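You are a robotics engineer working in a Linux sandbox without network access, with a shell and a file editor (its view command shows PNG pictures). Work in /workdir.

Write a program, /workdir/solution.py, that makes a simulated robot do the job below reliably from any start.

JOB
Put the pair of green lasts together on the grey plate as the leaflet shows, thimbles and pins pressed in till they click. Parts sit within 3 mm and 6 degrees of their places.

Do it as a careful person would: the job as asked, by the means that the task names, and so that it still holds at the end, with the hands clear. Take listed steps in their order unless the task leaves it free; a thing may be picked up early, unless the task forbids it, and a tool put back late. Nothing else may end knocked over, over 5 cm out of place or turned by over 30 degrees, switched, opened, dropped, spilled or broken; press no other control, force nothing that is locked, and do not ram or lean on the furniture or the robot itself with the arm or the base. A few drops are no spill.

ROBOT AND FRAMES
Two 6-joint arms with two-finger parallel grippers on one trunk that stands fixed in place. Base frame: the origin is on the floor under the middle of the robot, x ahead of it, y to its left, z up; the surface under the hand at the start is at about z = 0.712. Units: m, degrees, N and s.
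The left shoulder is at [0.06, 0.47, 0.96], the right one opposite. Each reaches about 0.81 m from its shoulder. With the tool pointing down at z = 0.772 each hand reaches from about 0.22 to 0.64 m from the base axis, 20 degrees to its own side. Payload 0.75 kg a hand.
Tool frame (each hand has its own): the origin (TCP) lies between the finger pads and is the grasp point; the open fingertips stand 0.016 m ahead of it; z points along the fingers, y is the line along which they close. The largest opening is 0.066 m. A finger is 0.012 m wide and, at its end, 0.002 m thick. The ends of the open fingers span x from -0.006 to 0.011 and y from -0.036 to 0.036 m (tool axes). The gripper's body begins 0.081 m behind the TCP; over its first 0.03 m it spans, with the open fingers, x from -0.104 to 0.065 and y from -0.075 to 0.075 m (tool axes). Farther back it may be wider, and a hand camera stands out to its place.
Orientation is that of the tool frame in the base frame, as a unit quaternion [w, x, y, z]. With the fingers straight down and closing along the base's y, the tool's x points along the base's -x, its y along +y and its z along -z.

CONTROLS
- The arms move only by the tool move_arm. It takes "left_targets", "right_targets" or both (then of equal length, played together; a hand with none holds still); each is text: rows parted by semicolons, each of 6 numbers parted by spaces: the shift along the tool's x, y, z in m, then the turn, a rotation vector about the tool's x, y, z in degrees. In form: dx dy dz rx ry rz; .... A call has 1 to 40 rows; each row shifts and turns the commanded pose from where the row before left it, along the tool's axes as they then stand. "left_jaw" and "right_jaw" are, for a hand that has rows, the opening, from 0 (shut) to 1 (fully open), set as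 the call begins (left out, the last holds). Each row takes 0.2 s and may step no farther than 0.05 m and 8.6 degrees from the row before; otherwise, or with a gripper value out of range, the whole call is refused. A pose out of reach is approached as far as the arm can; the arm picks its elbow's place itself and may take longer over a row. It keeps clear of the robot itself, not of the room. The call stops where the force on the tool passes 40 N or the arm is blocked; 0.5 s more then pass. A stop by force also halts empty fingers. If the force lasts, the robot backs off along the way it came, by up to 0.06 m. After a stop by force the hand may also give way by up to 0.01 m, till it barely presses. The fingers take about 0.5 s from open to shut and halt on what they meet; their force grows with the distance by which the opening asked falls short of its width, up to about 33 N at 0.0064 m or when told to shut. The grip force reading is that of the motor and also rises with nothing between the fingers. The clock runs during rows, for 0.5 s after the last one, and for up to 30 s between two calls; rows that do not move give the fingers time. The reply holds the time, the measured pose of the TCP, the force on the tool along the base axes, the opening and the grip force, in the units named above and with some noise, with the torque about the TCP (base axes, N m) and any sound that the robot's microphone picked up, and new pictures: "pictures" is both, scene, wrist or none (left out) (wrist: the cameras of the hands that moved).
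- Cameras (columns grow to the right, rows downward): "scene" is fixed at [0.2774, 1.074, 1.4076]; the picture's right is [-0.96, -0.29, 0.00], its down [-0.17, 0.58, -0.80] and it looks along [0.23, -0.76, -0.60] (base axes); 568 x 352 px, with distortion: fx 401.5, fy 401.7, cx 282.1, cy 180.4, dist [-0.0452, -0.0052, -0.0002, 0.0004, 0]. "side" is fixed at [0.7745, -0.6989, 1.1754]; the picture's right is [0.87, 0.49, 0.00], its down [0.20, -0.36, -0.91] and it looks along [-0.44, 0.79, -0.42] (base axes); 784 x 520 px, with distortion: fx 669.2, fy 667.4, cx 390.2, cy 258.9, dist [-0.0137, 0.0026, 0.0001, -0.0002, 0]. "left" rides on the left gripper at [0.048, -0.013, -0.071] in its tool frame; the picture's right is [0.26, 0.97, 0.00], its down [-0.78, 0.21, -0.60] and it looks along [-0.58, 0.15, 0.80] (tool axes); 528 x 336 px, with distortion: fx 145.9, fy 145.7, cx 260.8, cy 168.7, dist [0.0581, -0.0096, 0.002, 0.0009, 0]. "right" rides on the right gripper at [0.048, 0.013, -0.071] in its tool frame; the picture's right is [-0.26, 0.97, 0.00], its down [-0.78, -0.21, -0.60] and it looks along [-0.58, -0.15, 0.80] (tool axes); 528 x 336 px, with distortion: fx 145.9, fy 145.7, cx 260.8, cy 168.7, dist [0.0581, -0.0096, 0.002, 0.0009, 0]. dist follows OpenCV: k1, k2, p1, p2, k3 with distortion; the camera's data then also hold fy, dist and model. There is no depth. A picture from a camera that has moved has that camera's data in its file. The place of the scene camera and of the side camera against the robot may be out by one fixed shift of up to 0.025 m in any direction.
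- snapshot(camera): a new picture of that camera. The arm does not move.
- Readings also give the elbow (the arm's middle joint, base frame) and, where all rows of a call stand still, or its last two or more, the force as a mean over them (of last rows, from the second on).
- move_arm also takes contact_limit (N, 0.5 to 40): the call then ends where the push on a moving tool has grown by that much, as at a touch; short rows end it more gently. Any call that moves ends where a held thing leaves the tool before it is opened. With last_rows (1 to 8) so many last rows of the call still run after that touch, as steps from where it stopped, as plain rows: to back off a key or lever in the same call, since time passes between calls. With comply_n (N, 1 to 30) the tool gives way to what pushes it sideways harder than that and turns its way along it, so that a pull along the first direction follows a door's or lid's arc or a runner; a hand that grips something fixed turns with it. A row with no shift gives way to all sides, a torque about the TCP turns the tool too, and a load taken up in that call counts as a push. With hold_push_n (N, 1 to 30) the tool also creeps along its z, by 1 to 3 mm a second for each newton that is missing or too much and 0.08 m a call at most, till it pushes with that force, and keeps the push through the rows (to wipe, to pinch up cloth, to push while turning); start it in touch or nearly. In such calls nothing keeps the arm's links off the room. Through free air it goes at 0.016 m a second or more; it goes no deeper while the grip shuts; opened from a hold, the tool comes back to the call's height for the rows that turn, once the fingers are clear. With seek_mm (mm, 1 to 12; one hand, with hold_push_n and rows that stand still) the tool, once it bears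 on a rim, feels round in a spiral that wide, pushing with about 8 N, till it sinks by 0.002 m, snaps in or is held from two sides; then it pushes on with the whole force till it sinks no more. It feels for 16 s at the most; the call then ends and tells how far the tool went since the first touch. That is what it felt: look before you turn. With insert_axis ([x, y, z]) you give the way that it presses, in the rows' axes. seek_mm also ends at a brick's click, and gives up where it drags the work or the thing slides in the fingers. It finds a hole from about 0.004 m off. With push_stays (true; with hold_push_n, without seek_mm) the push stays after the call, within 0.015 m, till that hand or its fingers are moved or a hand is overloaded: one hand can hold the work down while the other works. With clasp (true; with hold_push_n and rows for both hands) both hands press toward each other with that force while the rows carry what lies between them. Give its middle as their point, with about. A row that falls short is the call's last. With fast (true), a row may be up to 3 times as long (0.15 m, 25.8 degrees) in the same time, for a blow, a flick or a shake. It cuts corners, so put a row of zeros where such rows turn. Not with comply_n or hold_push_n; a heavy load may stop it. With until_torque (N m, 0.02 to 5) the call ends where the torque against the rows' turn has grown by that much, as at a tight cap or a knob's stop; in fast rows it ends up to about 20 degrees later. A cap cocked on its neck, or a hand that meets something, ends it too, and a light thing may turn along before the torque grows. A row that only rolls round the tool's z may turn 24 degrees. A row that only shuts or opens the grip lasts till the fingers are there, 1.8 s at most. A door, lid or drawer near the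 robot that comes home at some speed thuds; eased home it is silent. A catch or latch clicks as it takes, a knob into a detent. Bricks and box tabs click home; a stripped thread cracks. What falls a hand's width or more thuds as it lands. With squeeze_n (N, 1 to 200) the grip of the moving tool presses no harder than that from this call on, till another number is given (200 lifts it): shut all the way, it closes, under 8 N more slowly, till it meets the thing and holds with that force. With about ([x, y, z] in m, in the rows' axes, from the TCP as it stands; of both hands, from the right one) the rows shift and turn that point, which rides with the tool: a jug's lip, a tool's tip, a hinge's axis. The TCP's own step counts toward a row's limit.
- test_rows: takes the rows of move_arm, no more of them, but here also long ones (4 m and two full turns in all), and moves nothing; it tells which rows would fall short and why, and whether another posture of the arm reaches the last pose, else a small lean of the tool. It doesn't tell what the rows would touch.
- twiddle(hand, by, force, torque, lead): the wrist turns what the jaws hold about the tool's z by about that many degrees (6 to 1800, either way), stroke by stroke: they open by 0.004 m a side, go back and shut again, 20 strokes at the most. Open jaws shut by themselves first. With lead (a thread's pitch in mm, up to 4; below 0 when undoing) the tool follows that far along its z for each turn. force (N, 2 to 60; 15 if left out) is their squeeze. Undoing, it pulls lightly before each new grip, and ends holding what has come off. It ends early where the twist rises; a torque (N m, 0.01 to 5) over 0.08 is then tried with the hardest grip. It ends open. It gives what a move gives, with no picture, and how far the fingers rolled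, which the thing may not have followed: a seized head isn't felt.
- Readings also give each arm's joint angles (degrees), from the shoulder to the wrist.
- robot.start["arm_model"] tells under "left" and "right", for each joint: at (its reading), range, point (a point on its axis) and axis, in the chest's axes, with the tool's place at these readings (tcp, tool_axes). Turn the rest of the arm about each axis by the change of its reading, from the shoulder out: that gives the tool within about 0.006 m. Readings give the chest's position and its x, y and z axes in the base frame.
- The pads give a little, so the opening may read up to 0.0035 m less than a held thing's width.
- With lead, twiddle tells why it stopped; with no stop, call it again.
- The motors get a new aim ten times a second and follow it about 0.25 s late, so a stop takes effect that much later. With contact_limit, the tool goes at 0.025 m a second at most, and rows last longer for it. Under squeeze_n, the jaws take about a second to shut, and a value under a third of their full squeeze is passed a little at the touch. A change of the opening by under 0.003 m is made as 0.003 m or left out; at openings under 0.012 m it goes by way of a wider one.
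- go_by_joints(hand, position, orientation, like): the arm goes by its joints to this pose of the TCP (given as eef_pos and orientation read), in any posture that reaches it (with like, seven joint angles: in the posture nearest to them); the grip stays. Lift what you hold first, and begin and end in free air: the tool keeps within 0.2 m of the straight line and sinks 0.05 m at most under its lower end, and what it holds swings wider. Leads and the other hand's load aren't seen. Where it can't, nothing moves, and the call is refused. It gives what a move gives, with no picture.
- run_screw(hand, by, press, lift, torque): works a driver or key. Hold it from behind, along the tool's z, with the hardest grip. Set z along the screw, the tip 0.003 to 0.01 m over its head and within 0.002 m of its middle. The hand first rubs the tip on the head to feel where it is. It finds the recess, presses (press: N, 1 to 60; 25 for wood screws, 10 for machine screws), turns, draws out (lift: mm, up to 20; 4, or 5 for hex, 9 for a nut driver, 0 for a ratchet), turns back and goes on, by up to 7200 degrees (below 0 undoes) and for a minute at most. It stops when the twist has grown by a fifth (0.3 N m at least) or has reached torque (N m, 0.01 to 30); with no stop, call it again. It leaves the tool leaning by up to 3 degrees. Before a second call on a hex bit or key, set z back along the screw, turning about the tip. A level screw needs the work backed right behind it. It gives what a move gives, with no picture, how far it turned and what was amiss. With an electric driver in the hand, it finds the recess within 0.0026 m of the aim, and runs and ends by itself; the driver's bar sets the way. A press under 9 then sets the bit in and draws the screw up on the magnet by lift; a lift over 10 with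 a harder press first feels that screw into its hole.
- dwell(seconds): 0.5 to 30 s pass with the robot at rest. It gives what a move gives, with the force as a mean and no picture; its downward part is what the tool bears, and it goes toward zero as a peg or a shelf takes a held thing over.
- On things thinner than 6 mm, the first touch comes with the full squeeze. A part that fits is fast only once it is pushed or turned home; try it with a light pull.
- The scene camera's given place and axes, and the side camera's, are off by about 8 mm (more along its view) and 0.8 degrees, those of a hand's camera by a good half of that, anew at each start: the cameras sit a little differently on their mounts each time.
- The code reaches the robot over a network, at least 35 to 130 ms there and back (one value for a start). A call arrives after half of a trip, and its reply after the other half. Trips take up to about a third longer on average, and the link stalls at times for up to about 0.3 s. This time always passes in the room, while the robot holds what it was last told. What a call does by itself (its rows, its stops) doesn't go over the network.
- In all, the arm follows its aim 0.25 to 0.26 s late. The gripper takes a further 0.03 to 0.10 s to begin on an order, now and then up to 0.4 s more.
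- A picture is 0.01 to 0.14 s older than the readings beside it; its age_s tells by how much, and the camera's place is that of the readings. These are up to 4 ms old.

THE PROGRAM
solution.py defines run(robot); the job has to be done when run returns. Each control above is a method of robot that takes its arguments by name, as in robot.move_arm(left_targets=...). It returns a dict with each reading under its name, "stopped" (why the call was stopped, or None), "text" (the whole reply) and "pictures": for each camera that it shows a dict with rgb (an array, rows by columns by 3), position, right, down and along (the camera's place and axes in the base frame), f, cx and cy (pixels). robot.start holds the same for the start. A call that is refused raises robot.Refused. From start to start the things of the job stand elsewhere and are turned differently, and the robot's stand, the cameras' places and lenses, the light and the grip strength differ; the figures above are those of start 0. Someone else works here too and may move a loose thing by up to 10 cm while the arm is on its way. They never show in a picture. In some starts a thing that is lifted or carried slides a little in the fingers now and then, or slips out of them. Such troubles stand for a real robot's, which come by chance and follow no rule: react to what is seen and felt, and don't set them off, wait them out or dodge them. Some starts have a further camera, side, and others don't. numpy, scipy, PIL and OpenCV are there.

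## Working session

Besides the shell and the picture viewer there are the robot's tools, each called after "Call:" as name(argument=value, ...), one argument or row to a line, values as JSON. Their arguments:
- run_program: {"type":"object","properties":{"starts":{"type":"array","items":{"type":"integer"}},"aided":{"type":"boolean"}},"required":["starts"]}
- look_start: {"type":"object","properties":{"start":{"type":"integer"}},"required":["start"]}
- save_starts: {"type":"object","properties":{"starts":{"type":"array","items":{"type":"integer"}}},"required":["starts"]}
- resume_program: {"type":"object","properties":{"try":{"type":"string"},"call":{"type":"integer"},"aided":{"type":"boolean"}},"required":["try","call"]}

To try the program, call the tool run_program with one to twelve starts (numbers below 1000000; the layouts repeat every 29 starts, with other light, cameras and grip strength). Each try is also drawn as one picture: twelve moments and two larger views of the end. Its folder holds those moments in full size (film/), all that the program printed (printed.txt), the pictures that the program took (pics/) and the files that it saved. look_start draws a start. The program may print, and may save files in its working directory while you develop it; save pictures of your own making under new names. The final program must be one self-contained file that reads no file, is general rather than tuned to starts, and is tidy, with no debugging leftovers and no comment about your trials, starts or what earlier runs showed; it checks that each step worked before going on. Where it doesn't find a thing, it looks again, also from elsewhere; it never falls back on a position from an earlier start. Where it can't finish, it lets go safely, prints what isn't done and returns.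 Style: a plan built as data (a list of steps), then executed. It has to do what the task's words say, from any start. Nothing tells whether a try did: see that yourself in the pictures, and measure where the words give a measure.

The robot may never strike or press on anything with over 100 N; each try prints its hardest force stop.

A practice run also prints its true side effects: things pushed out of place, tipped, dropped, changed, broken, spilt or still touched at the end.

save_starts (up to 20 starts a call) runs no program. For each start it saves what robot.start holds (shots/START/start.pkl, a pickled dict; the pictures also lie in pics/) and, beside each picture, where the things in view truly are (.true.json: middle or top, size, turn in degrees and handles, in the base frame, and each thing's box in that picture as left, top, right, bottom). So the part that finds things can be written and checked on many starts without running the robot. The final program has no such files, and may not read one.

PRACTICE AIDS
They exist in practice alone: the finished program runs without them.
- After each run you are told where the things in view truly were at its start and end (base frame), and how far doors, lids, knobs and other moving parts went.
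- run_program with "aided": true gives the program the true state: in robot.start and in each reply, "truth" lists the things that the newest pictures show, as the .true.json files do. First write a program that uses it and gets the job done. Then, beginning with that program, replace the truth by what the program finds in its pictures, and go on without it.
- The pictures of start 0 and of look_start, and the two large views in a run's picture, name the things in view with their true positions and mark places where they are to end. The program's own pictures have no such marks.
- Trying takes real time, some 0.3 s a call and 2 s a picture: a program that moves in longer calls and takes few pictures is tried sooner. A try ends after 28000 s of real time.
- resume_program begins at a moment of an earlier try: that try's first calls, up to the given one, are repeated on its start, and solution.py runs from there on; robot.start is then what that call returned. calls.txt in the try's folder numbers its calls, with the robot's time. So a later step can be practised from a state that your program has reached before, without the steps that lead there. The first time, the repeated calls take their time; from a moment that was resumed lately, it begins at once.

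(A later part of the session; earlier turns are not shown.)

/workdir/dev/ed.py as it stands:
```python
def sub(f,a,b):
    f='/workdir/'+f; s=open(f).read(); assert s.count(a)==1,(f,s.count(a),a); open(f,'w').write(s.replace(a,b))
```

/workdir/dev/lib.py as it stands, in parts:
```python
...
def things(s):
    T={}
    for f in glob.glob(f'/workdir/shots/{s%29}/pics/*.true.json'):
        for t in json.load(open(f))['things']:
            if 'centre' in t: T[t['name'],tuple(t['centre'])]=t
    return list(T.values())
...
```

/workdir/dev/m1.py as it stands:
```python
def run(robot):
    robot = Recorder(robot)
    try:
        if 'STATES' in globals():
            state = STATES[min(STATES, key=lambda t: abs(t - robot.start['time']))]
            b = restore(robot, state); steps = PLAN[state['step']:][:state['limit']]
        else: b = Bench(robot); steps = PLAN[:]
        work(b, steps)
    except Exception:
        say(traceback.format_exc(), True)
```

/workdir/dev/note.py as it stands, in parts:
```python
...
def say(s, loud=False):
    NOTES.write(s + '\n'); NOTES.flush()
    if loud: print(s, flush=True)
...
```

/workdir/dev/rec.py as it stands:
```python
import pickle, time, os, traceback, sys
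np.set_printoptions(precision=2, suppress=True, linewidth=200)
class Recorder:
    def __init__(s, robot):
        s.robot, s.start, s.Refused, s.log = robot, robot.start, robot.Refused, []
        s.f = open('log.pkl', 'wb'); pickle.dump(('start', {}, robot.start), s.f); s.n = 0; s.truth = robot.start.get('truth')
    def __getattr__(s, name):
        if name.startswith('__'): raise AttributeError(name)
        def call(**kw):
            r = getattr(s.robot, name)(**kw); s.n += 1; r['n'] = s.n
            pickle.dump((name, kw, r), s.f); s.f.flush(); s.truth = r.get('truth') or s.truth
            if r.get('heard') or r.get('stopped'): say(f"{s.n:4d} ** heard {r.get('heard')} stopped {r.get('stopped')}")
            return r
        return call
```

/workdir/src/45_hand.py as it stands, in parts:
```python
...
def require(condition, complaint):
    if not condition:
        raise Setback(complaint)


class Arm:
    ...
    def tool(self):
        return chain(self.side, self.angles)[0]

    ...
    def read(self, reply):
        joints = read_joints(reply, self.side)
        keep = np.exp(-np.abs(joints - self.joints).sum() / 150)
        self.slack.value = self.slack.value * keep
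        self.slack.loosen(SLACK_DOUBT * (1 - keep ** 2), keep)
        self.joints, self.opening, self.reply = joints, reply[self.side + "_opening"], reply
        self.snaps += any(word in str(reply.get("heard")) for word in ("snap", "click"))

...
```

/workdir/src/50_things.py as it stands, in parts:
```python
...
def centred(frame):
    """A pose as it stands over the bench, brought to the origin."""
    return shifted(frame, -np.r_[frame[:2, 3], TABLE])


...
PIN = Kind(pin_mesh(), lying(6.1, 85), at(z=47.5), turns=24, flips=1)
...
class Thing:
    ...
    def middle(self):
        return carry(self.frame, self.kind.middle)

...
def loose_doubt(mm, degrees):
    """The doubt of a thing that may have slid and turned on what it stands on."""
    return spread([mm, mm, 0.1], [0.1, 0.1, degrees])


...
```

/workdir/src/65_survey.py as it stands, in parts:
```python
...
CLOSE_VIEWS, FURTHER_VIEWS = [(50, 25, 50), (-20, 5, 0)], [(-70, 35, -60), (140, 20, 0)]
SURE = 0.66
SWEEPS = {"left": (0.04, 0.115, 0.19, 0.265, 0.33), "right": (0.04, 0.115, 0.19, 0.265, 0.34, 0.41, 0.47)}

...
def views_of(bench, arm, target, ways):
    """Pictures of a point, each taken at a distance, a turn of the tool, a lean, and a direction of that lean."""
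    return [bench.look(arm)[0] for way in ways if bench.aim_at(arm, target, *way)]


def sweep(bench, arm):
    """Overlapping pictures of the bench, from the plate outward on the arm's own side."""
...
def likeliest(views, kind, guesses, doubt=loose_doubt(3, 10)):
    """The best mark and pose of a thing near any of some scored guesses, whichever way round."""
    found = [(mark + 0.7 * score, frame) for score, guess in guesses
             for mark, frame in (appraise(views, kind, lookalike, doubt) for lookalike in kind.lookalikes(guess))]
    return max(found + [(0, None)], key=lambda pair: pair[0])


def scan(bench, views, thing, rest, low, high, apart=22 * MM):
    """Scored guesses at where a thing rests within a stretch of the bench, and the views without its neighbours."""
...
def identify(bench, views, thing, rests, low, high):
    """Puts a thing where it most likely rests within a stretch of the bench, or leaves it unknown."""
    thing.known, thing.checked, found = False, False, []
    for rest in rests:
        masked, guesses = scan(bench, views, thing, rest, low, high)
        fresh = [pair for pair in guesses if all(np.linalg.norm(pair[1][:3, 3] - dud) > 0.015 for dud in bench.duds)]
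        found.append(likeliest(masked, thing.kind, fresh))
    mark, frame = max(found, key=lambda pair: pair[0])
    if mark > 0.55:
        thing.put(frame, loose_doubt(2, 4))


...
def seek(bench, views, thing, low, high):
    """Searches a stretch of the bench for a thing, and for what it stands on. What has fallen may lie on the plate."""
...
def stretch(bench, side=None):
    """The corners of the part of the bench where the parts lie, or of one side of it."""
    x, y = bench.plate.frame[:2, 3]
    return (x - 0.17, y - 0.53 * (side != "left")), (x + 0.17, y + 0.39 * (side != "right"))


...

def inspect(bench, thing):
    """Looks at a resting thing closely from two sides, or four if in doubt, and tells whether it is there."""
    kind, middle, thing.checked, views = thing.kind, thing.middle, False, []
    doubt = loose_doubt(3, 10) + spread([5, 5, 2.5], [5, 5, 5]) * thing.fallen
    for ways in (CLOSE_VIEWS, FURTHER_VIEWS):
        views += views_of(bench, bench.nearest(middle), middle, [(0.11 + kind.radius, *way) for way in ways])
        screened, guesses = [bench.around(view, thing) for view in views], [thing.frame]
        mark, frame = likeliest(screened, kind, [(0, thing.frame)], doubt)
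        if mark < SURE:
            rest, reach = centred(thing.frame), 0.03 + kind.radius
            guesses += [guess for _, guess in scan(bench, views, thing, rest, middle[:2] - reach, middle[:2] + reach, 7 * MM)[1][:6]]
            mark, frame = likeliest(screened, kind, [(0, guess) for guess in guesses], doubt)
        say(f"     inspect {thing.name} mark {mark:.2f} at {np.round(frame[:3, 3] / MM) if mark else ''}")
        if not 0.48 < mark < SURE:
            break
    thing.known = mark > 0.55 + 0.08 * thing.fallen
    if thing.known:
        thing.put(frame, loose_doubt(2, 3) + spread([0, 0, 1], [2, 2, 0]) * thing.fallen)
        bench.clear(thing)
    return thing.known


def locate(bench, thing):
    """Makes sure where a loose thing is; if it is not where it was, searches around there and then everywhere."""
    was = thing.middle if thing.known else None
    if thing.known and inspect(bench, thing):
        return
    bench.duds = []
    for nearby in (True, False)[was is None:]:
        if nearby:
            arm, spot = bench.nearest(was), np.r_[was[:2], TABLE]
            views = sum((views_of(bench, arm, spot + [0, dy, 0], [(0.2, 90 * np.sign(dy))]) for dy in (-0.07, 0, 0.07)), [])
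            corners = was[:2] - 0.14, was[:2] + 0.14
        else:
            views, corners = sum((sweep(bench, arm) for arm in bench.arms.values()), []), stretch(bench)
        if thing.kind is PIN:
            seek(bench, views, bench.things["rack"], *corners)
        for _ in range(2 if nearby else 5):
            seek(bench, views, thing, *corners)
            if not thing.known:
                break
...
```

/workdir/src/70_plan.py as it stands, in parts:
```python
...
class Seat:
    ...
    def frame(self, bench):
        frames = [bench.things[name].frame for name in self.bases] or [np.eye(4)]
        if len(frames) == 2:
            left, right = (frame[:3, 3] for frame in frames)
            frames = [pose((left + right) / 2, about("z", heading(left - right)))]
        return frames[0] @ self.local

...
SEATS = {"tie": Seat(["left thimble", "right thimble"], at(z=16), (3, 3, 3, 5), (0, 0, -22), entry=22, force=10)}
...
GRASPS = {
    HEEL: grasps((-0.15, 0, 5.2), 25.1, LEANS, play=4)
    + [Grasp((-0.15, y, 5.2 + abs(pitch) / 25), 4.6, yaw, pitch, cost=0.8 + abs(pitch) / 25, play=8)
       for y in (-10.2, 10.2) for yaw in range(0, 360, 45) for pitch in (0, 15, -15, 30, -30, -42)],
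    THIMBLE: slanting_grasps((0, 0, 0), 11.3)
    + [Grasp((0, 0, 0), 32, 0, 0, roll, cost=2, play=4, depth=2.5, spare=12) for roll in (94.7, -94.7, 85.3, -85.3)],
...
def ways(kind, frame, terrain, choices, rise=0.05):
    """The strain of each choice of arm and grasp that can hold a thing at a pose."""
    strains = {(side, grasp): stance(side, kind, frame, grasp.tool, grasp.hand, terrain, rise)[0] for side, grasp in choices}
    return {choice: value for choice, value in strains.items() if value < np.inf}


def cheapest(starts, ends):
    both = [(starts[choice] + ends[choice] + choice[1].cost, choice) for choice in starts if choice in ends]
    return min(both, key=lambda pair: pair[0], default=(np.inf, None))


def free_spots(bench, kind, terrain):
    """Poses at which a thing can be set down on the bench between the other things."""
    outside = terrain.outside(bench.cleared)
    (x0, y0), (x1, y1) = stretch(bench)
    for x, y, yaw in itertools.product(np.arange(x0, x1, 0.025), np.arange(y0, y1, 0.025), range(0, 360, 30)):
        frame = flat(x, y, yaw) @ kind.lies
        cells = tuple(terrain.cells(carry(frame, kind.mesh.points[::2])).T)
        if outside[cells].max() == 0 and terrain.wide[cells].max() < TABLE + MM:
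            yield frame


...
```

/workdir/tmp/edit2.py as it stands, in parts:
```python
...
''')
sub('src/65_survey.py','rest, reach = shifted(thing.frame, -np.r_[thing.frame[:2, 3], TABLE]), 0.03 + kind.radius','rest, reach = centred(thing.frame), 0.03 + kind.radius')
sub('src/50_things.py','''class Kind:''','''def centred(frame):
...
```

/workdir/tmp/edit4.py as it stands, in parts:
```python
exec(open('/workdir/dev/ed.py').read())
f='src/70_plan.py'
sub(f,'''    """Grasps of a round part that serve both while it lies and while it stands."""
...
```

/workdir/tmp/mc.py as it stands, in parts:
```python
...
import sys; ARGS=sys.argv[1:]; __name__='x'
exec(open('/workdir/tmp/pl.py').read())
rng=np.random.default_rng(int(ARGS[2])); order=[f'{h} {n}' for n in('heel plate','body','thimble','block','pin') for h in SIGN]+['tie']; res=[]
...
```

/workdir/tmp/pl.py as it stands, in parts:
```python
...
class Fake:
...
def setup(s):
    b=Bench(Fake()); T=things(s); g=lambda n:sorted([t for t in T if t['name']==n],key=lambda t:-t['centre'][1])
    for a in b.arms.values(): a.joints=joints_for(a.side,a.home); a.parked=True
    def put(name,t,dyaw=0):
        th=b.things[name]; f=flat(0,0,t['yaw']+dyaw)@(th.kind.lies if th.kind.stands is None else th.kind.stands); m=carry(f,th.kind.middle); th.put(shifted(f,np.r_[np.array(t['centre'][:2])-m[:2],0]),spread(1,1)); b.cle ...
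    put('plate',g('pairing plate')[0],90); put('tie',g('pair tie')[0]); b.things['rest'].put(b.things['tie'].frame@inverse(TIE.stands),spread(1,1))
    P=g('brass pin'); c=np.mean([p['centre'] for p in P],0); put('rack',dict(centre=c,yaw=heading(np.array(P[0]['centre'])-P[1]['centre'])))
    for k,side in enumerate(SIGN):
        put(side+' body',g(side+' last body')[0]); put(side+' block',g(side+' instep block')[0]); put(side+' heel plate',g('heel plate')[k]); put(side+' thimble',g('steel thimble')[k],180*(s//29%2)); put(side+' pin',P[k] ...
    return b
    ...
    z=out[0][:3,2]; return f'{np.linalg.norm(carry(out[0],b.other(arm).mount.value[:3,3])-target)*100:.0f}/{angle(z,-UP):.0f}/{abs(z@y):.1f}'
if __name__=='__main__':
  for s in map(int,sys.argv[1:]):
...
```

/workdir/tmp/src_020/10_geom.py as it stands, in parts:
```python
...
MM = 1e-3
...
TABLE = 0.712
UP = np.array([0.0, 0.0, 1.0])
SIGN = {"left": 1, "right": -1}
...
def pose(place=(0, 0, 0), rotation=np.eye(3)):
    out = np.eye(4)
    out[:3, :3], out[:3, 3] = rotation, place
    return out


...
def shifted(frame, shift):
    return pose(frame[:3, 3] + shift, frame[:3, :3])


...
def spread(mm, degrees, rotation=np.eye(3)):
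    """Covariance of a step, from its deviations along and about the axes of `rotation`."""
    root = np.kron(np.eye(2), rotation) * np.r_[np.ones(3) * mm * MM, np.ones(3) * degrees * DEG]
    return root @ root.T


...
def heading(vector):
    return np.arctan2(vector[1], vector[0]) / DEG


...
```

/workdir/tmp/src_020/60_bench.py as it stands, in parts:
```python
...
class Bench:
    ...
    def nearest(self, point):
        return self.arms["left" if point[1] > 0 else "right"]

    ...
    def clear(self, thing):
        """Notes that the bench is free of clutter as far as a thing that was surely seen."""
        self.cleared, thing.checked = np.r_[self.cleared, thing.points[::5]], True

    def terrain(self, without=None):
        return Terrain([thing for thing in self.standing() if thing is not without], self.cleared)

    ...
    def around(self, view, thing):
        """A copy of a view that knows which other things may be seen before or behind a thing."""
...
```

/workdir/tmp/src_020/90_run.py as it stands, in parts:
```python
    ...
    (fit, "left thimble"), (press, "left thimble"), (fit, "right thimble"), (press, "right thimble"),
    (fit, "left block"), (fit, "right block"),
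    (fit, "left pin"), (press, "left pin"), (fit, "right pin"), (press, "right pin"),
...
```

View /workdir/runs/025_start76/film.png

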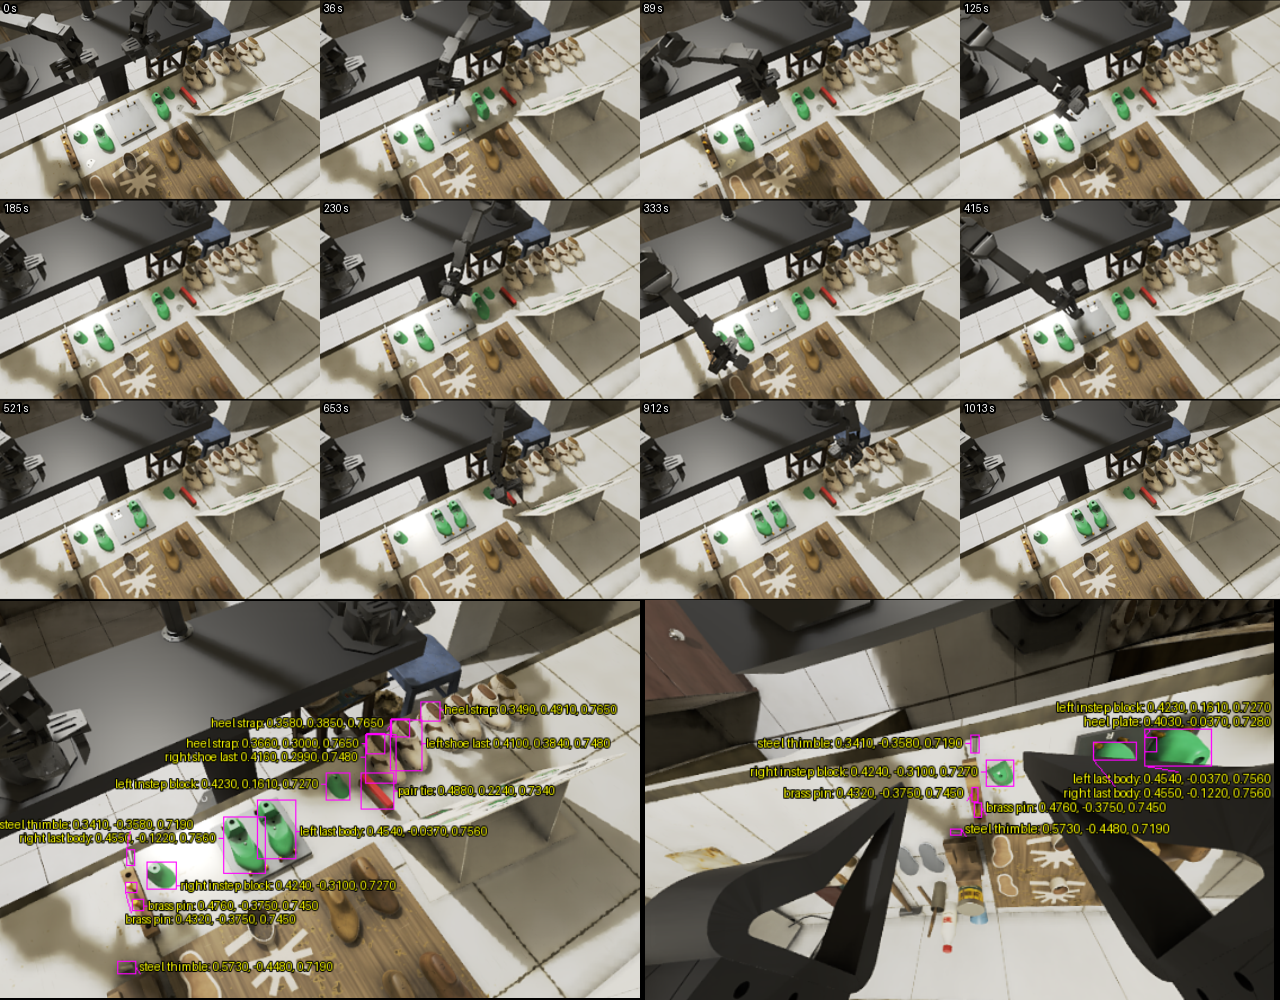

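```bash
cd /workdir && cat > tmp/p84.py <<'E'
import sys
src=open('/workdir/tmp/pl.py').read().split("if __name__")[0]; exec(src)
b=setup(84)
for name in [f'{h} {n}' for n in('heel plate','body','thimble') for h in SIGN]:
    b.things[name].put(SEATS[name].frame(b),spread(1,1))
th=b.things['left block']; S=SEATS['left block']; ter=b.terrain(without=th); ch=list(itertools.product(SIGN,GRASPS[th.kind]))
def desc(g): 
    z=g.tool[:3,2]; return f"y{heading(g.tool[:3,1])-90:.0f} p{np.degrees(np.arcsin(z[0])):.0f} r{np.degrees(np.arcsin(z[1])):.0f}"
en=ways(th.kind,shifted(S.frame(b),UP*S.release),ter,ch,S.entry-S.release+0.02)
for (s,g),v in en.items(): print('end',s,desc(g),round(v,1),g.cost)
st=ways(th.kind,th.frame,ter,ch); print(len(st))
sp=list(free_spots(b,th.kind,ter)); print(len(sp))
R=[]
for s in sp:
    there=cheapest(st,ways(th.kind,s,ter,st))[0]; on=cheapest(ways(th.kind,s,ter,en),en)[0]
    R.append((there/2+on,there,on,s[:2,3],heading(s[:,0])))
for r in sorted(R,key=lambda r:r[0])[:15]: print(r)
import collections
print(sorted(collections.Counter(tuple(np.round(s[:2,3],3)) for s in sp).items()))
E
python3 tmp/p84.py
```

```text
end left y-2 p40 r-3 1.4 3.5
end left y-2 p35 r-3 1.7 3.25
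end left y-182 p35 r-3 1.7 3.25
end left y-182 p40 r-3 1.5 3.5
end right y0 p40 r0 1.1 2.0
end right y-2 p40 r-3 0.9 3.5
end right y2 p40 r3 0.8 3.5
end right y0 p35 r0 0.9 1.75
end right y-2 p35 r-3 0.7 3.25
end right y2 p35 r3 0.7 3.25
end right y0 p30 r0 0.8 1.5
end right y-2 p30 r-3 0.6 3.0
end right y2 p30 r3 0.5 3.0
end right y0 p25 r0 0.7 1.25
end right y-1 p25 r-3 0.5 2.75
end right y1 p25 r3 0.4 2.75
end right y0 p20 r0 0.6 1.0
end right y-1 p20 r-3 0.5 2.5
end right y1 p20 r3 0.4 2.5
end right y0 p15 r0 0.8 0.75
end right y-1 p15 r-3 1.2 2.25
end right y1 p15 r3 0.4 2.25
end right y0 p10 r0 1.4 0.5
end right y1 p10 r3 0.8 2.0
end right y0 p5 r3 1.7 1.75
end right y-180 p5 r3 1.4 1.75
end right y-180 p10 r-0 1.3 0.5
end right y-179 p10 r3 0.7 2.0
end right y-181 p10 r-3 1.7 2.0
end right y-180 p15 r-0 0.8 0.75
end right y-179 p15 r3 0.5 2.25
end right y-181 p15 r-3 1.0 2.25
end right y-180 p20 r-0 0.8 1.0
end right y-179 p20 r3 0.5 2.5
end right y-181 p20 r-3 0.6 2.5
end right y-180 p25 r-0 0.9 1.25
end right y-179 p25 r3 0.6 2.75
end right y-181 p25 r-3 0.7 2.75
end right y-180 p30 r-0 1.0 1.5
end right y-178 p30 r3 0.8 3.0
end right y-182 p30 r-3 0.8 3.0
end right y-180 p35 r-0 1.2 1.75
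end right y-178 p35 r3 0.9 3.25
end right y-182 p35 r-3 1.0 3.25
end right y-180 p40 r-0 1.3 2.0
end right y-178 p40 r3 1.0 3.5
end right y-182 p40 r-3 1.1 3.5
73
654
(np.float64(4.706556294655768), np.float64(0.6481672089455041), np.float64(4.382472690183016), array([0.46, 0.09]), np.float64(29.999999999999996))
(np.float64(5.421378468427959), np.float64(0.5921652925793361), np.float64(5.125295822138291), array([0.46, 0.09]), np.float64(-90.00000000000001))
(np.float64(5.430514371275864), np.float64(0.5871288675039998), np.float64(5.136949937523864), array([0.48, 0.14]), np.float64(29.999999999999996))
(np.float64(5.431233202310726), np.float64(0.6557590339047409), np.float64(5.103353685358356), array([0.46, 0.07]), np.float64(-90.00000000000001))
(np.float64(5.49934651794783), np.float64(0.6540537596274625), np.float64(5.172319638134098), array([0.51, 0.14]), np.float64(29.999999999999996))
(np.float64(5.511728476138056), np.float64(0.7758558729220376), np.float64(5.123800539677037), array([0.51, 0.17]), np.float64(29.999999999999996))
(np.float64(5.512783139944056), np.float64(0.646757335102225), np.float64(5.189404472392944), array([0.48, 0.12]), np.float64(29.999999999999996))
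(np.float64(5.585897219431561), np.float64(0.6037344298543889), np.float64(5.284030004504366), array([0.48, 0.17]), np.float64(59.99999999999999))
(np.float64(5.588225835751068), np.float64(0.721730480021393), np.float64(5.227360595740372), array([0.51, 0.12]), np.float64(29.999999999999996))
(np.float64(5.598775007007812), np.float64(0.5795200281559209), np.float64(5.309014992929852), array([0.46, 0.09]), np.float64(0.0))
(np.float64(5.6018884882056525), np.float64(0.7782635587007075), np.float64(5.212756708855299), array([0.53, 0.14]), np.float64(29.999999999999996))
(np.float64(5.60710101230628), np.float64(0.6557339875573529), np.float64(5.279234018527603), array([0.43, 0.07]), np.float64(-120.00000000000001))
(np.float64(5.611764923342718), np.float64(0.9115681587365194), np.float64(5.155980843974458), array([0.48, 0.07]), np.float64(-90.00000000000001))
(np.float64(5.653980425247501), np.float64(0.6457719926923569), np.float64(5.331094428901323), array([0.48, 0.09]), np.float64(0.0))
(np.float64(5.674146761476444), np.float64(1.0247835894221287), np.float64(5.16175496676538), array([0.53, 0.17]), np.float64(29.999999999999996))
[((np.float64(0.409), np.float64(-0.285)), 1), ((np.float64(0.409), np.float64(-0.26)), 7), ((np.float64(0.409), np.float64(-0.235)), 12), ((np.float64(0.409), np.float64(-0.21)), 6), ((np.float64(0.434), np.float64(-0.285)), 12), ((np.float64(0.434), np.float64(-0.26)), 12), ((np.float64(0.434), np.float64(-0.235)), 12), ((np.float64(0.434), np.float64(-0.21)), 4), ((np.float64(0.434), np.float64(0.065)), 1), ((np.float64(0.459), np.float64(-0.285)), 12), ((np.float64(0.459), np.float64(-0.26)), 12), ((np.float64(0.459), np.float64(-0.235)), 12), ((np.float64(0.459), np.float64(-0.21)), 4), ((np.float64(0.459), np.float64(0.065)), 12), ((np.float64(0.459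), np.float64(0.09)), 11), ((np.float64(0.459), np.float64(0.115)), 3), ((np.float64(0.484), np.float64(-0.31)), 4), ((np.float64(0.484), np.float64(-0.285)), 12), ((np.float64(0.484), np.float64(-0.26)), 12), ((np.float64(0.484), np.float64(-0.235)), 12), ((np.float64(0.484), np.float64(-0.21)), 4), ((np.float64(0.484), np.float64(0.065)), 12), ((np.float64(0.484), np.float64(0.09)), 12), ((np.float64(0.484), np.float64(0.115)), 12), ((np.float64(0.484), np.float64(0.14)), 12), ((np.float64(0.484), np.float64(0.165)), 5), ((np.float64(0.509), np.float64(-0.435)), 9), ((np.float64(0.509), np.float64(-0.31)), 6), ((np.float64(0.509), np.float64(-0.285)), 12), ((np.float64(0.509), np.float64(-0.26)), 12), ((np.float64(0.509), np.float64(-0.235)), 12), ((np.float64(0.509), np.float64(-0.21)), 4), ((np.float64(0.509), np.float64(0.065)), 12), ((np.float64(0.509), np.float64(0.09)), 12), ((np.float64(0.509), np.float64(0.115)), 12), ((np.float64(0.509), np.float64(0.14)), 12), ((np.float64(0.509), np.float64(0.165)), 10), ((np.float64(0.534), np.float64(-0.46)), 1), ((np.float64(0.534), np.float64(-0.435)), 12), ((np.float64(0.534), np.float64(-0.31)), 9), ((np.float64(0.534), np.float64(-0.285)), 12), ((np.float64(0.534), np.float64(-0.26)), 12), ((np.float64(0.534), np.float64(-0.235)), 12), ((np.float64(0.534), np.float64(-0.21)), 4), ((np.float64(0.534), np.float64(0.065)), 12), ((np.float64(0.534), np.float64(0.09)), 12), ((np.float64(0.534), np.float64(0.115)), 12), ((np.float64(0.534), np.float64(0.14)), 12), ((np.float64(0.534), np.float64(0.165)), 9), ((np.float64(0.559), np.float64(-0.435)), 10), ((np.float64(0.559), np.float64(-0.31)), 12), ((np.float64(0.559), np.float64(-0.285)), 12), ((np.float64(0.559), np.float64(-0.26)), 12), ((np.float64(0.559), np.float64(-0.235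)), 12), ((np.float64(0.559), np.float64(-0.21)), 4), ((np.float64(0.559), np.float64(0.065)), 12), ((np.float64(0.559), np.float64(0.09)), 12), ((np.float64(0.559), np.float64(0.115)), 12), ((np.float64(0.559), np.float64(0.14)), 12), ((np.float64(0.559), np.float64(0.165)), 5), ((np.float64(0.584), np.float64(-0.31)), 4), ((np.float64(0.584), np.float64(-0.285)), 6), ((np.float64(0.584), np.float64(-0.26)), 8), ((np.float64(0.584), np.float64(-0.235)), 9), ((np.float64(0.584), np.float64(-0.21)), 3), ((np.float64(0.584), np.float64(0.065)), 11), ((np.float64(0.584), np.float64(0.09)), 12), ((np.float64(0.584), np.float64(0.115)), 12), ((np.float64(0.584), np.float64(0.14)), 11), ((np.float64(0.584), np.float64(0.165)), 1)]
```

```bash
cd /workdir && cat tmp/mc.py; python3 - <<'E'
exec(open('/workdir/dev/lib.py').read())
for s in range(29):
    T=things(s); P=[t for t in T if t['name']=='pairing plate']
    if not P: print(s,'none'); continue
    p=np.array(P[0]['centre']); names=('heel plate','last body','instep block','steel thimble','pair tie','pin rack')
    C=np.array([np.array(t['centre'])-p for t in T if t['name'].endswith(names)])
    print(s,np.round(p[:2]*1e3),P[0]['yaw'],np.round(C.min(0)[:2]*1e3),np.round(C.max(0)[:2]*1e3))
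E
```

```text
# mc.py KIND N SEED : random displacement of a loose part; how can it be moved
import sys; ARGS=sys.argv[1:]; __name__='x'
exec(open('/workdir/tmp/pl.py').read())
rng=np.random.default_rng(int(ARGS[2])); order=[f'{h} {n}' for n in('heel plate','body','thimble','block','pin') for h in SIGN]+['tie']; res=[]
for it in range(int(ARGS[1])):
    s=int(rng.integers(29)); name=rng.choice(list(SIGN))+' '+ARGS[0].replace('_',' ')
    try: b=setup(s)
    except Exception: continue
    for n in order[:order.index(name)]: b.things[n].put(SEATS[n].frame(b),spread(1,1))
    th=b.things[name]; ter=b.terrain(without=th)
    while True:
        a=rng.uniform(0,360); f=shifted(pose(th.middle)@at(yaw=rng.uniform(-40,40))@pose(-th.middle)@th.frame,about('z',a)[:,0]*rng.uniform(0.03,0.1))
        if ter.gaps(carry(f,th.kind.mesh.points),ter.close).min()>-MM: break
    th.put(f,spread(1,1)); b.clear(th); w=''; t0=time.time()
    for leg in range(4):
        try: m=choose(b,th,SEATS[name])
        except Setback: w+='F'; break
        w+='d' if m[2] is SEATS[name] else 'r' if m[1] in GRASPS[th.kind] else 'S'; th.put(m[2].frame(b),spread(1,1))
        if m[2] is SEATS[name]: break
    res.append(w)
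    if 'F' in w:
        t=b.terrain(); i,j=t.cells(th.middle); im=np.pad(np.clip((t.near-TABLE)/0.07*215+40*(t.near>TABLE+MM),0,255).astype(np.uint8),70)[i:i+140,j:j+140]
        cv2.imwrite(f'/workdir/tmp/F_{ARGS[0]}_{it}.png',cv2.resize(im[::-1,::-1],None,fx=2,fy=2,interpolation=0))
    if w not in('d','rd'): print(s,name,f[:2,3],round(heading(f[:,2 if th.kind is THIMBLE else 0])),w,f'{time.time()-t0:.0f}s',flush=True)
print(ARGS[0],{w:res.count(w) for w in set(res)})
0 [454.  20.] -90.0 [-130. -330.] [ 81. 288.]
1 none
2 [454. 120.] -90.0 [-107. -404.] [ 32. 289.]
3 [454.  70.] -90.0 [-117. -428.] [ 78. 294.]
4 [354.  20.] -90.0 [-103. -400.] [ 70. 311.]
5 [404. -80.] -90.0 [-116. -444.] [ 57. 306.]
6 [404. -30.] -90.0 [-117. -406.] [ 56. 292.]
7 [454.  20.] -90.0 [-111. -357.] [ 86. 292.]
8 [404.  70.] -90.0 [-134. -406.] [ 49. 294.]
9 [454.  20.] -90.0 [ -76. -432.] [101. 294.]
10 [404. -30.] -90.0 [ -97. -375.] [ 66. 299.]
11 [354.  20.] -90.0 [-110. -371.] [ 98. 282.]
12 [404.  70.] -90.0 [-117. -404.] [100. 299.]
13 [454. -30.] -90.0 [-134. -422.] [ 42. 303.]
14 [404.  20.] -90.0 [-123. -431.] [107. 295.]
15 [404. 120.] -90.0 [-131. -398.] [ 24. 301.]
16 [404. -30.] -90.0 [-106. -390.] [ 96. 300.]
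17 none
18 [454. -80.] -90.0 [-114. -369.] [119. 304.]
19 [304.  70.] -90.0 [ -92. -393.] [ 74. 311.]
20 [454.  20.] -90.0 [-131. -386.] [ 99. 302.]
21 [404.  20.] -90.0 [-123. -425.] [117. 299.]
22 [404. -80.] -90.0 [-113. -371.] [ 42. 299.]
23 [404.  70.] -90.0 [-112. -384.] [ 93. 291.]
24 [354.  70.] -90.0 [ -87. -377.] [117. 279.]
25 [454.  70.] -90.0 [-126. -372.] [101. 290.]
26 [504. -80.] -90.0 [-132. -426.] [ 99. 303.]
27 [454. -30.] -90.0 [-124. -381.] [ 81. 305.]
28 [504.  20.] -90.0 [-131. -380.] [ 96. 280.]
```

```bash
cd /workdir && python3 - <<'E'
exec(open('/workdir/dev/ed.py').read())
sub('src/70_plan.py','''    """Poses at which a thing can be set down on the bench between the other things."""
    outside = terrain.outside(bench.cleared)
''','''    """Poses at which a thing can be set down between the other things, as far forward as any of them has lain."""
    outside = terrain.outside(np.r_[bench.cleared, np.minimum(bench.cleared, [bench.cleared[:, 0].min(), 9, 9])])
''')
E
python3 tmp/p84.py | grep -v '^end' | head -12 | cut -c1-200; (seq 0 28 | OMP_NUM_THREADS=1 xargs -P2 -n 5 python3 tmp/pl.py) 2>&1 | sort -n
```

```text
73
1152
(np.float64(2.1383320696524457), np.float64(0.6282975341759989), np.float64(1.8241833025644465), array([0.38, 0.07]), np.float64(59.99999999999999))
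(np.float64(2.2267940637040757), np.float64(0.5672363450739981), np.float64(1.943175891167077), array([0.38, 0.09]), np.float64(59.99999999999999))
(np.float64(2.255901119259915), np.float64(0.649730349018456), np.float64(1.931035944750687), array([0.38, 0.07]), np.float64(90.0))
(np.float64(2.3073797546191908), np.float64(0.5572360421304065), np.float64(2.0287617335539876), array([0.38, 0.04]), np.float64(0.0))
(np.float64(2.3203852375711276), np.float64(0.6047324842418089), np.float64(2.0180189954502232), array([0.41, 0.07]), np.float64(29.999999999999996))
(np.float64(2.5596869805552016), np.float64(0.5121196507471097), np.float64(2.3036271551816467), array([0.38, 0.12]), np.float64(59.99999999999999))
(np.float64(2.6428599427591135), np.float64(0.5904113508886185), np.float64(2.3476542673148044), array([0.38, 0.09]), np.float64(90.0))
(np.float64(2.6850746059179693), np.float64(0.6110578742941892), np.float64(2.379545668770875), array([0.41, 0.09]), np.float64(59.99999999999999))
(np.float64(2.877067441811115), np.float64(0.7079707119596674), np.float64(2.5230820858312812), array([0.41, 0.07]), np.float64(90.0))
(np.float64(2.9297243216981004), np.float64(0.5424043132937878), np.float64(2.6585221650512065), array([0.41, 0.09]), np.float64(29.999999999999996))
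0 10s lth R4.0>L0.6 | 
1 no data list index out of range
2 9s rpl R4.0 rbo R4.4 rbl R3.5>L1.3 | 
3 9s lth R3.6 | 
4 14s lth R4.5>R0.7 | 
5 13s rth R4.0>R0.5 | 
6 9s  | 
7 8s  | 
8 9s  | 
9 8s rth R3.6>R0.4 | 
10 12s rth R3.8>R0.6 | 
11 13s rth R4.7>R0.5 | 
12 10s rbl R3.9>L0.9 | 
13 9s  | 
14 13s rth R4.1>R0.6 | 
15 11s rth R3.7>R0.6 rbl R3.4>L0.8 | 
16 9s  | 
17 no data list index out of range
18 8s  | 
19 12s lpl L0.7 FAILtouch rpl R4.4>R0.7 FAILtouch lth R4.0>R0.6 rbl DRAGR5.4>R0.5 | 
20 10s lth R4.0>L0.6 | 
21 11s rth R3.9 | 
22 15s lth R4.1>R0.5 rbl R5.1>R0.4 | 
23 10s  | 
24 9s  | 
25 9s rbl R3.6 | 
26 10s lpl L4.6>R1.3 lbo L4.0>R1.5 lbl L4.3>R2.0 tti L4.2 | 
27 10s  | 
28 9s  | 
```

```bash
cd /workdir && python3 - <<'E'
exec(open('/workdir/dev/lib.py').read())
import re
TRUE = {'heel plate': 'heel plate', 'body': 'last body', 'thimble': 'steel thimble', 'block': 'instep block', 'pin': 'brass pin', 'tie': 'pair tie'}
for d in sorted(glob.glob('/workdir/runs/*/notes.txt')):
    s=int(d.split('start')[1].split('/')[0]); T=things(s); P=[t for t in T if t['name']=='pairing plate']
    if not P: continue
    p=np.array(P[0]['centre']); seen=set()
    for l in open(d):
        m=re.search(r'== (.*) cost .* T \[\s*(-?\d+)\s+(-?\d+)\s+(-?\d+)\]',l)
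        if m and m[1] not in seen:
            seen.add(m[1]); c=np.array([int(m[k]) for k in (2,3,4)])/1e3; key=next(v for k,v in TRUE.items() if m[1].endswith(k))
            o=min([np.array(t['centre']) for t in T if t['name'].endswith(key)],key=lambda o:np.linalg.norm(o-c))
            if np.linalg.norm(o-c)>0.012: print(d.split('/')[-2],m[1],np.round((o-p)[:2]*1e3),'->',np.round((c-p)[:2]*1e3),round(np.linalg.norm(o-c)*1e3),m[4])
E
```

```text
016_start3 left body [-22. 152.] -> [ 54. 169.] 78 744
017_start63 right block [-116. -223.] -> [ -70. -163.] 76 727
017_start68 left body [ 32. 155.] -> [-49. 157.] 81 744
```

```bash
cd /workdir && python3 - <<'E'
exec(open('/workdir/dev/ed.py').read())
s=open('src/65_survey.py').read()
a=s.index('def inspect(bench, thing):')
s=s[:a]+'''def inspect(bench, thing):
    """Looks at a resting thing closely from two sides, or four if in doubt. Returns its mark and its pose."""
    kind, middle, thing.checked, views = thing.kind, thing.middle, False, []
    doubt = loose_doubt(3, 10) + spread([5, 5, 2.5], [5, 5, 5]) * thing.fallen
    for ways in (CLOSE_VIEWS, FURTHER_VIEWS):
        views += views_of(bench, bench.nearest(middle), middle, [(0.11 + kind.radius, *way) for way in ways])
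        screened, guesses = [bench.around(view, thing) for view in views], [thing.frame]
        mark, frame = likeliest(screened, kind, [(0, thing.frame)], doubt)
        if mark < SURE:
            rest, reach = centred(thing.frame), 0.03 + kind.radius
            guesses += [guess for _, guess in scan(bench, views, thing, rest, middle[:2] - reach, middle[:2] + reach, 7 * MM)[1][:6]]
            mark, frame = likeliest(screened, kind, [(0, guess) for guess in guesses], doubt)
        say(f"     inspect {thing.name} mark {mark:.2f} at {np.round(frame[:3, 3] / MM) if mark else ''}")
        if not UNLIKELY < mark < SURE:
            break
    return mark - 0.04 * thing.fallen, frame


def inspections(bench, thing):
    """Inspects the places where a thing may be: where it was, around there, and then all over the bench."""
    was, bench.duds = thing.middle if thing.known else None, []
    if thing.known:
        yield inspect(bench, thing)
    for nearby in (True, False)[was is None:]:
        corners = stretch(bench)
        if nearby:
            arm, spot = bench.nearest(was), np.r_[was[:2], TABLE]
            views = sum((views_of(bench, arm, spot + [0, dy, 0], [(0.2, 90 * np.sign(dy))]) for dy in (-0.07, 0, 0.07)), [])
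            corners = np.clip(was[:2], *corners) + [[-0.14], [0.14]]
            corners = np.clip(corners, *stretch(bench))
        else:
            views = sum((sweep(bench, arm) for arm in bench.arms.values()), [])
        if thing.kind is PIN:
            seek(bench, views, bench.things["rack"], *corners)
        for _ in range(2 if nearby else 5):
            seek(bench, views, thing, *corners)
            if not thing.known:
                break
            bench.duds.append(thing.frame[:3, 3])
            yield inspect(bench, thing)


def locate(bench, thing):
    """Makes sure where a loose thing is. A doubtful sighting counts only if there is no better one anywhere."""
    best = (DOUBTFUL, None)
    for sighting in inspections(bench, thing):
        best = max(best, sighting, key=lambda pair: pair[0])
        if best[0] > LIKELY:
            break
    mark, frame = best
    thing.known = thing.checked = frame is not None
    require(thing.known, f"the {thing.name} is not in sight")
    thing.put(frame, loose_doubt(2, 3) + spread([0, 0, 1], [2, 2, 0]) * thing.fallen)
    if mark > LIKELY:
        bench.clear(thing)
'''
open('src/65_survey.py','w').write(s)
sub('src/65_survey.py','SURE = 0.66\n','# Marks for how well a thing fits the pictures.\nSURE, LIKELY, DOUBTFUL, UNLIKELY = 0.66, 0.61, 0.55, 0.48\n')
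sub('src/65_survey.py','    if mark > 0.55:\n        thing.put(frame, loose_doubt(2, 4))','    if mark > DOUBTFUL:\n        thing.put(frame, loose_doubt(2, 4))')
sub('src/65_survey.py','y + 0.39 * (side != "right")','y + 0.36 * (side != "right")')
sub('src/65_survey.py','''            corners = np.clip(was[:2], *corners) + [[-0.14], [0.14]]
            corners = np.clip(corners, *stretch(bench))
''','''            corners = np.clip(np.clip(was[:2], *corners) + [[-0.14], [0.14]], *corners)
''')
E
python3 dev/lint.py; cat dev/build.py; python3 dev/build.py dev/rec.py dev/note.py dev/state.py dev/m1.py
```

```text
unused ['opening', 'os', 'run', 'sys', 'time', 'top']
unread attribute trust
unread attribute share
unread attribute line
longest line 813343
import sys,glob
src=''.join(open(f).read() for f in sorted(glob.glob('/workdir/src/[0-9]*.py')))
for f in sys.argv[1:]: src+='\n\n'+open(f).read()
open('/workdir/solution.py','w').write(src)
compile(src,'solution.py','exec'); print(len(src.splitlines()),'lines')
2119 lines
```

Call:
resume_program(
  try="020_start84",
  call=515,
  aided=true,
)

```text
start 84: the program ran to its end; ended at 1281 s after 168 calls; force stops 0; side effects: none; picture: runs/027_start84/film.png
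truly, at the start (base frame, m): heel plate middle [0.603, 0.13, 0.718], turned 95.0 degrees; left last body middle [0.48, 0.066, 0.744], turned 5.0 degrees; left instep block middle [0.509, 0.153, 0.727], turned 15.0 degrees; heel plate middle [0.372, -0.157, 0.718], turned 46.0 degrees; right last body middle [0.48, -0.267, 0.744], turned -14.0 degrees; right instep block middle [0.568, -0.506, 0.727], turned -176.0 degrees; pair tie middle [0.529, 0.223, 0.734], turned -9.0 degrees; steel thimble middle [0.603, -0.251, 0.719], turned -131.0 degrees; brass pin middle [0.468, -0.361, 0.745], turned -98.0 degrees; steel thimble middle [0.497, -0.449, 0.719], turned -87.0 degrees; brass pin middle [0.511, -0.367, 0.745], turned -98.0 degrees; pin rack middle [0.489, -0.364, 0.723], turned -98.0 degrees; pairing plate middle [0.504, -0.08, 0.727], turned -90.0 degrees; heel strap middle [0.406, 0.304, 0.765], turned to 0.0 degrees (shut 0.0, open 150.0); tie rest middle [0.529, 0.223, 0.723], turned -9.0 degrees; right shoe last middle [0.457, 0.303, 0.748], turned -2.0 degrees
truly, at the end (base frame, m): left last body middle [0.503, -0.039, 0.756], turned -1.0 degrees; left instep block middle [0.513, -0.039, 0.771], turned -2.0 degrees; right last body middle [0.504, -0.122, 0.756], turned 0.0 degrees; right instep block middle [0.512, -0.123, 0.771], turned 0.0 degrees; pair tie middle [0.529, 0.223, 0.734], turned -9.0 degrees; steel thimble middle [0.463, -0.038, 0.774], turned -147.0 degrees; brass pin middle [0.468, -0.361, 0.745], turned -98.0 degrees; steel thimble middle [0.463, -0.123, 0.774], turned -138.0 degrees; brass pin middle [0.511, -0.367, 0.745], turned -98.0 degrees; heel strap middle [0.406, 0.385, 0.765], turned to 0.0 degrees (shut 0.0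, open 150.0); heel strap middle [0.406, 0.304, 0.765], turned to 0.0 degrees (shut 0.0, open 150.0); heel strap middle [0.399, 0.49, 0.765], turned to 0.0 degrees (shut 0.0, open 150.0); left shoe last middle [0.457, 0.384, 0.748], turned 0.0 degrees; right shoe last middle [0.457, 0.303, 0.748], turned -2.0 degrees; right shoe last middle [0.45, 0.489, 0.748], turned -2.0 degrees; left lasted sandal middle [0.457, 0.386, 0.747], turned 0.0 degrees
truly, parts that move: heel strap turns from 0 (shut) to 150 (open) degrees: 0 at the start, 0 to 0 on the way, 0 at the end; heel strap turns from 0 (shut) to 150 (open) degrees: 0 at the start, 0 to 0 on the way, 0 at the end; heel strap turns from 0 (shut) to 150 (open) degrees: 0 at the start, 0 to 0 on the way, 0 at the end; heel strap turns from 0 (shut) to 150 (open) degrees: 0 at the start, 0 to 0 on the way, 0 at the end; heel strap turns from 0 (shut) to 150 (open) degrees: 0 at the start, 0 to 0 on the way, 0 at the end
To fit the left block: the left block is not where it was
```

Call:
resume_program(
  try="020_start76",
  call=309,
  aided=true,
)

```text
start 76: the program ran to its end; ended at 851 s after 110 calls; force stops 0; side effects: none; picture: runs/028_start76/film.png
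truly, at the start (base frame, m): heel plate middle [0.51, 0.161, 0.718], turned 27.0 degrees; left last body middle [0.465, 0.08, 0.744], turned -1.0 degrees; left instep block middle [0.423, 0.161, 0.727], turned 5.0 degrees; heel plate middle [0.546, -0.319, 0.718], turned 34.0 degrees; right last body middle [0.475, -0.225, 0.744], turned 2.0 degrees; right instep block middle [0.424, -0.31, 0.727], turned 22.0 degrees; pair tie middle [0.488, 0.224, 0.734], turned 4.0 degrees; steel thimble middle [0.341, -0.358, 0.719], turned -91.0 degrees; brass pin middle [0.432, -0.375, 0.745], turned -90.0 degrees; steel thimble middle [0.573, -0.448, 0.719], turned 180.0 degrees; brass pin middle [0.476, -0.375, 0.745], turned -90.0 degrees; pairing plate middle [0.454, -0.08, 0.727], turned -90.0 degrees; heel strap middle [0.356, 0.304, 0.765], turned to 0.0 degrees (shut 0.0, open 150.0); tie rest middle [0.488, 0.224, 0.723], turned 4.0 degrees; right shoe last middle [0.407, 0.303, 0.748], turned -2.0 degrees; right lasted sandal middle [0.407, 0.301, 0.747], turned -2.0 degrees
truly, at the end (base frame, m): heel plate middle [0.403, -0.037, 0.728], turned 0.0 degrees; left last body middle [0.454, -0.037, 0.756], turned 0.0 degrees; left instep block middle [0.423, 0.161, 0.727], turned 5.0 degrees; right last body middle [0.455, -0.122, 0.756], turned 0.0 degrees; right instep block middle [0.424, -0.31, 0.727], turned 22.0 degrees; pair tie middle [0.488, 0.224, 0.734], turned 4.0 degrees; steel thimble middle [0.413, -0.036, 0.775], turned -95.0 degrees; brass pin middle [0.432, -0.375, 0.745], turned -90.0 degrees; steel thimble middle [0.573, -0.448, 0.719], turned 180.0 degrees; brass pin middle [0.476, -0.375, 0.745], turned -90.0 degrees; heel strap middle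 [0.356, 0.385, 0.765], turned to 0.0 degrees (shut 0.0, open 150.0); heel strap middle [0.356, 0.304, 0.765], turned to 0.0 degrees (shut 0.0, open 150.0); heel strap middle [0.349, 0.491, 0.765], turned to 0.0 degrees (shut 0.0, open 150.0); left shoe last middle [0.407, 0.384, 0.748], turned 0.0 degrees; right shoe last middle [0.407, 0.303, 0.748], turned -2.0 degrees; left lasted sandal middle [0.407, 0.386, 0.747], turned 0.0 degrees
truly, parts that move: heel strap turns from 0 (shut) to 150 (open) degrees: 0 at the start, 0 to 0 on the way, 0 at the end; heel strap turns from 0 (shut) to 150 (open) degrees: 0 at the start, 0 to 0 on the way, 0 at the end; heel strap turns from 0 (shut) to 150 (open) degrees: 0 at the start, 0 to 0 on the way, 0 at the end; heel strap turns from 0 (shut) to 150 (open) degrees: 0 at the start, 0 to 0 on the way, 0 at the end
```

```bash
cd /workdir && for r in runs/027* runs/028*; do echo "#### $r"; cut -c1-200 $r/notes.txt | head -50; done
```

```text
#### runs/027_start84
     inspect left block mark 0.75 at [502. 157. 711.]
 521 == left block cost 6.1 relay l op 66.0 F [ 2 -1  2]  T [509 153 727] y15 t0 est [508.1 161.2 726.2] y17 t1
 534 at grasp       l op 57.2 F [-1  2 10] d -1.3 0.6 0.2 | 0.4 0.4 -0.4  T [509 153 727] y15 t0 est [507.7 161.4 726.3] y17 t1
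 539 lifted         l op 43.1 F [ 5 -5 -4] d 1.3 -0.5 0.9 | 2.7 0.5 -1.0  T [510 150 748] y18 t1 est [509.3 158.4 746.9] y19 t0
 545 hover [1]      l op 43.1 F [-4  3  2] d -0.5 -0.1 -1.5 | -0.1 0.0 0.1  T [394  42 734] y-1 t1 est [396.6  48.9 732.8] y-0 t0
 548 down           l op 43.1 F [ 1 -2  3] d -1.3 0.5 0.5 | 0.2 0.2 -0.1  T [395  42 728] y-1 t1 est [397.4  48.3 726.9] y0 t0
     inspect left block mark 0.79 at [389.  47. 712.]
 555 == left block cost 4.2 seat r op 7.3 F [1 0 2]  T [395  42 727] y-1 t0 est [396.   48.7 727. ] y0 t0
!!!! the left block is not where it was
     inspect left block mark 0.74 at [467.  63. 712.]
 569 == left block cost 5.1 seat l op 66.0 F [-1  0  1]  T [472  57 727] y-1 t0 est [474.1  64.5 726.9] y1 t0
 582 at grasp       l op 57.2 F [-4 -1 11] d -0.7 1.4 0.1 | -0.3 0.4 0.6  T [472  57 727] y-1 t0 est [473.6  64.8 727.1] y0 t0
 587 lifted         l op 43.3 F [ 4 -6 -4] d 0.6 -0.1 -1.7 | 0.1 0.3 -0.2  T [473  57 749] y-2 t1 est [473.9  65.2 748.7] y0 t0
 593 hover [1]      l op 43.1 F [ 1 -2  2] d -4.3 1.2 -1.1 | 0.3 0.0 0.5  T [516 -41 785] y-3 t1 est [519.6 -31.7 785.1] y-1 t1
 598 hover [1]      l op 43.1 F [ 2 -2  2] d -0.9 -0.1 0.2 | -0.5 0.3 -0.5  T [513 -40 783] y-3 t0 est [515.8 -30.7 783.8] y-0 t1
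 613 down           l op 43.1 F [ 1 -2  8] d -1.4 0.4 -0.7 | -0.3 0.4 0.2  T [513 -40 772] y-3 t1 est [516.3 -31.1 772.2] y-1 t1
 621 measured [1 1 1] l op 66.0 F [0 0 1] d -1.0 0.5 -0.7 | 0.2 2.0 1.7  T [513 -39 771] y-2 t0 est [516.1 -31.  772.3] y-2 t2
saved 12 621
     inspect right block mark 0.77 at [ 587. -498.  712.]
 628 == right block cost 1.4 seat r op 65.1 F [3 0 3]  T [ 568 -506  727] y-176 t0 est [ 579.2 -496.9  727.7] y-175 t0
 642 at grasp       r op 57.0 F [-4 -1 13] d -0.8 0.3 1.4 | -0.1 0.3 -0.3  T [ 568 -506  727] y-176 t0 est [ 579.2 -496.9  727.8] y-176 t0
 647 lifted         r op 44.2 F [12  0 -5] d 0.8 -0.1 -1.4 | -0.2 0.7 -0.2  T [ 567 -506  748] y-176 t0 est [ 578.3 -497.1  748.4] y-175 t0
 655 hover [1]      r op 44.2 F [2 2 2] d -5.5 0.3 -2.9 | 0.1 0.0 0.1  T [ 519 -122  786] y-1 t1 est [ 523.2 -114.3  786.8] y0 t1
 660 hover [1]      r op 44.2 F [-1 -1  2] d -0.2 -0.4 1.2 | 0.9 -0.9 -0.0  T [ 513 -122  783] y-1 t1 est [ 517.9 -113.4  782.9] y0 t2
 672 down           r op 44.2 F [-2 -3 15] d 0.7 0.6 -0.9 | 0.3 -0.1 -0.1  T [ 512 -123  772] y0 t1 est [ 516.8 -114.6  772.3] y0 t1
 680 measured [1 1 1] r op 66.0 F [-7 -5  0] d -0.7 0.0 -0.3 | -0.8 -0.2 -0.6  T [ 512 -123  771] y0 t0 est [ 517.3 -114.3  771.8] y1 t1
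saved 13 680
#### runs/028_start76
     inspect left thimble mark 0.52 at [577. 250. 719.]
     inspect left thimble mark 0.49 at [508. 237. 719.]
     inspect left thimble mark 0.50 at [585. 248. 719.]
     inspect left thimble mark 0.50 at [585. 248. 719.]
     inspect left thimble mark 0.43 at [600. 141. 719.]
     inspect left thimble mark 0.74 at [ 333. -361.  719.]
 377 == left thimble cost 2.0 seat r op 66.0 F [1 0 2]  T [ 341 -358  719] y-91 t86 est [ 332.9 -361.5  718.7] y169 t85
 392 at grasp       r op 22.0 F [ 0 -1  2] d -0.4 -0.5 0.0 | 0.5 -0.1 0.0  T [ 341 -358  719] y-91 t86 est [ 332.2 -360.9  718.7] y170 t85
 397 lifted         r op 9.7 F [ 4  1 -4] d -1.7 0.1 -0.0 | 0.0 -0.9 0.0  T [ 342 -357  739] y-88 t86 est [ 333.7 -360.3  739.2] y166 t86
 403 hover [1]      r op 9.7 F [-2 -2  2] d -0.5 -0.4 -1.5 | -0.3 0.4 -0.1  T [413 -36 809] y-117 t0 est [407.1 -39.2 809.1] y80 t0
 413 down           r op 9.7 F [2 0 3] d 0.3 -0.3 2.7 | 0.0 -0.0 -0.3  T [413 -36 792] y-116 t0 est [406.3 -39.4 792.4] y81 t0
 416 measured [1]   r op 19.8 F [ 5  4 -4] d 0.4 -0.3 -0.1 | 1.2 -0.2 0.0  T [413 -36 775] y-95 t0 est [406.6 -39.1 774.6] y80 t2
saved 8 416
```

```bash
cd /workdir && python3 dev/build.py dev/rec.py dev/note.py dev/m1.py && rm -rf tmp/src_029 && cp -r src tmp/src_029 && df -h /workdir | tail -1 && du -sh runs
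```

```text
2115 lines
/dev/vda        252G  8.2G   73G  11% /
6.1G	runs
```

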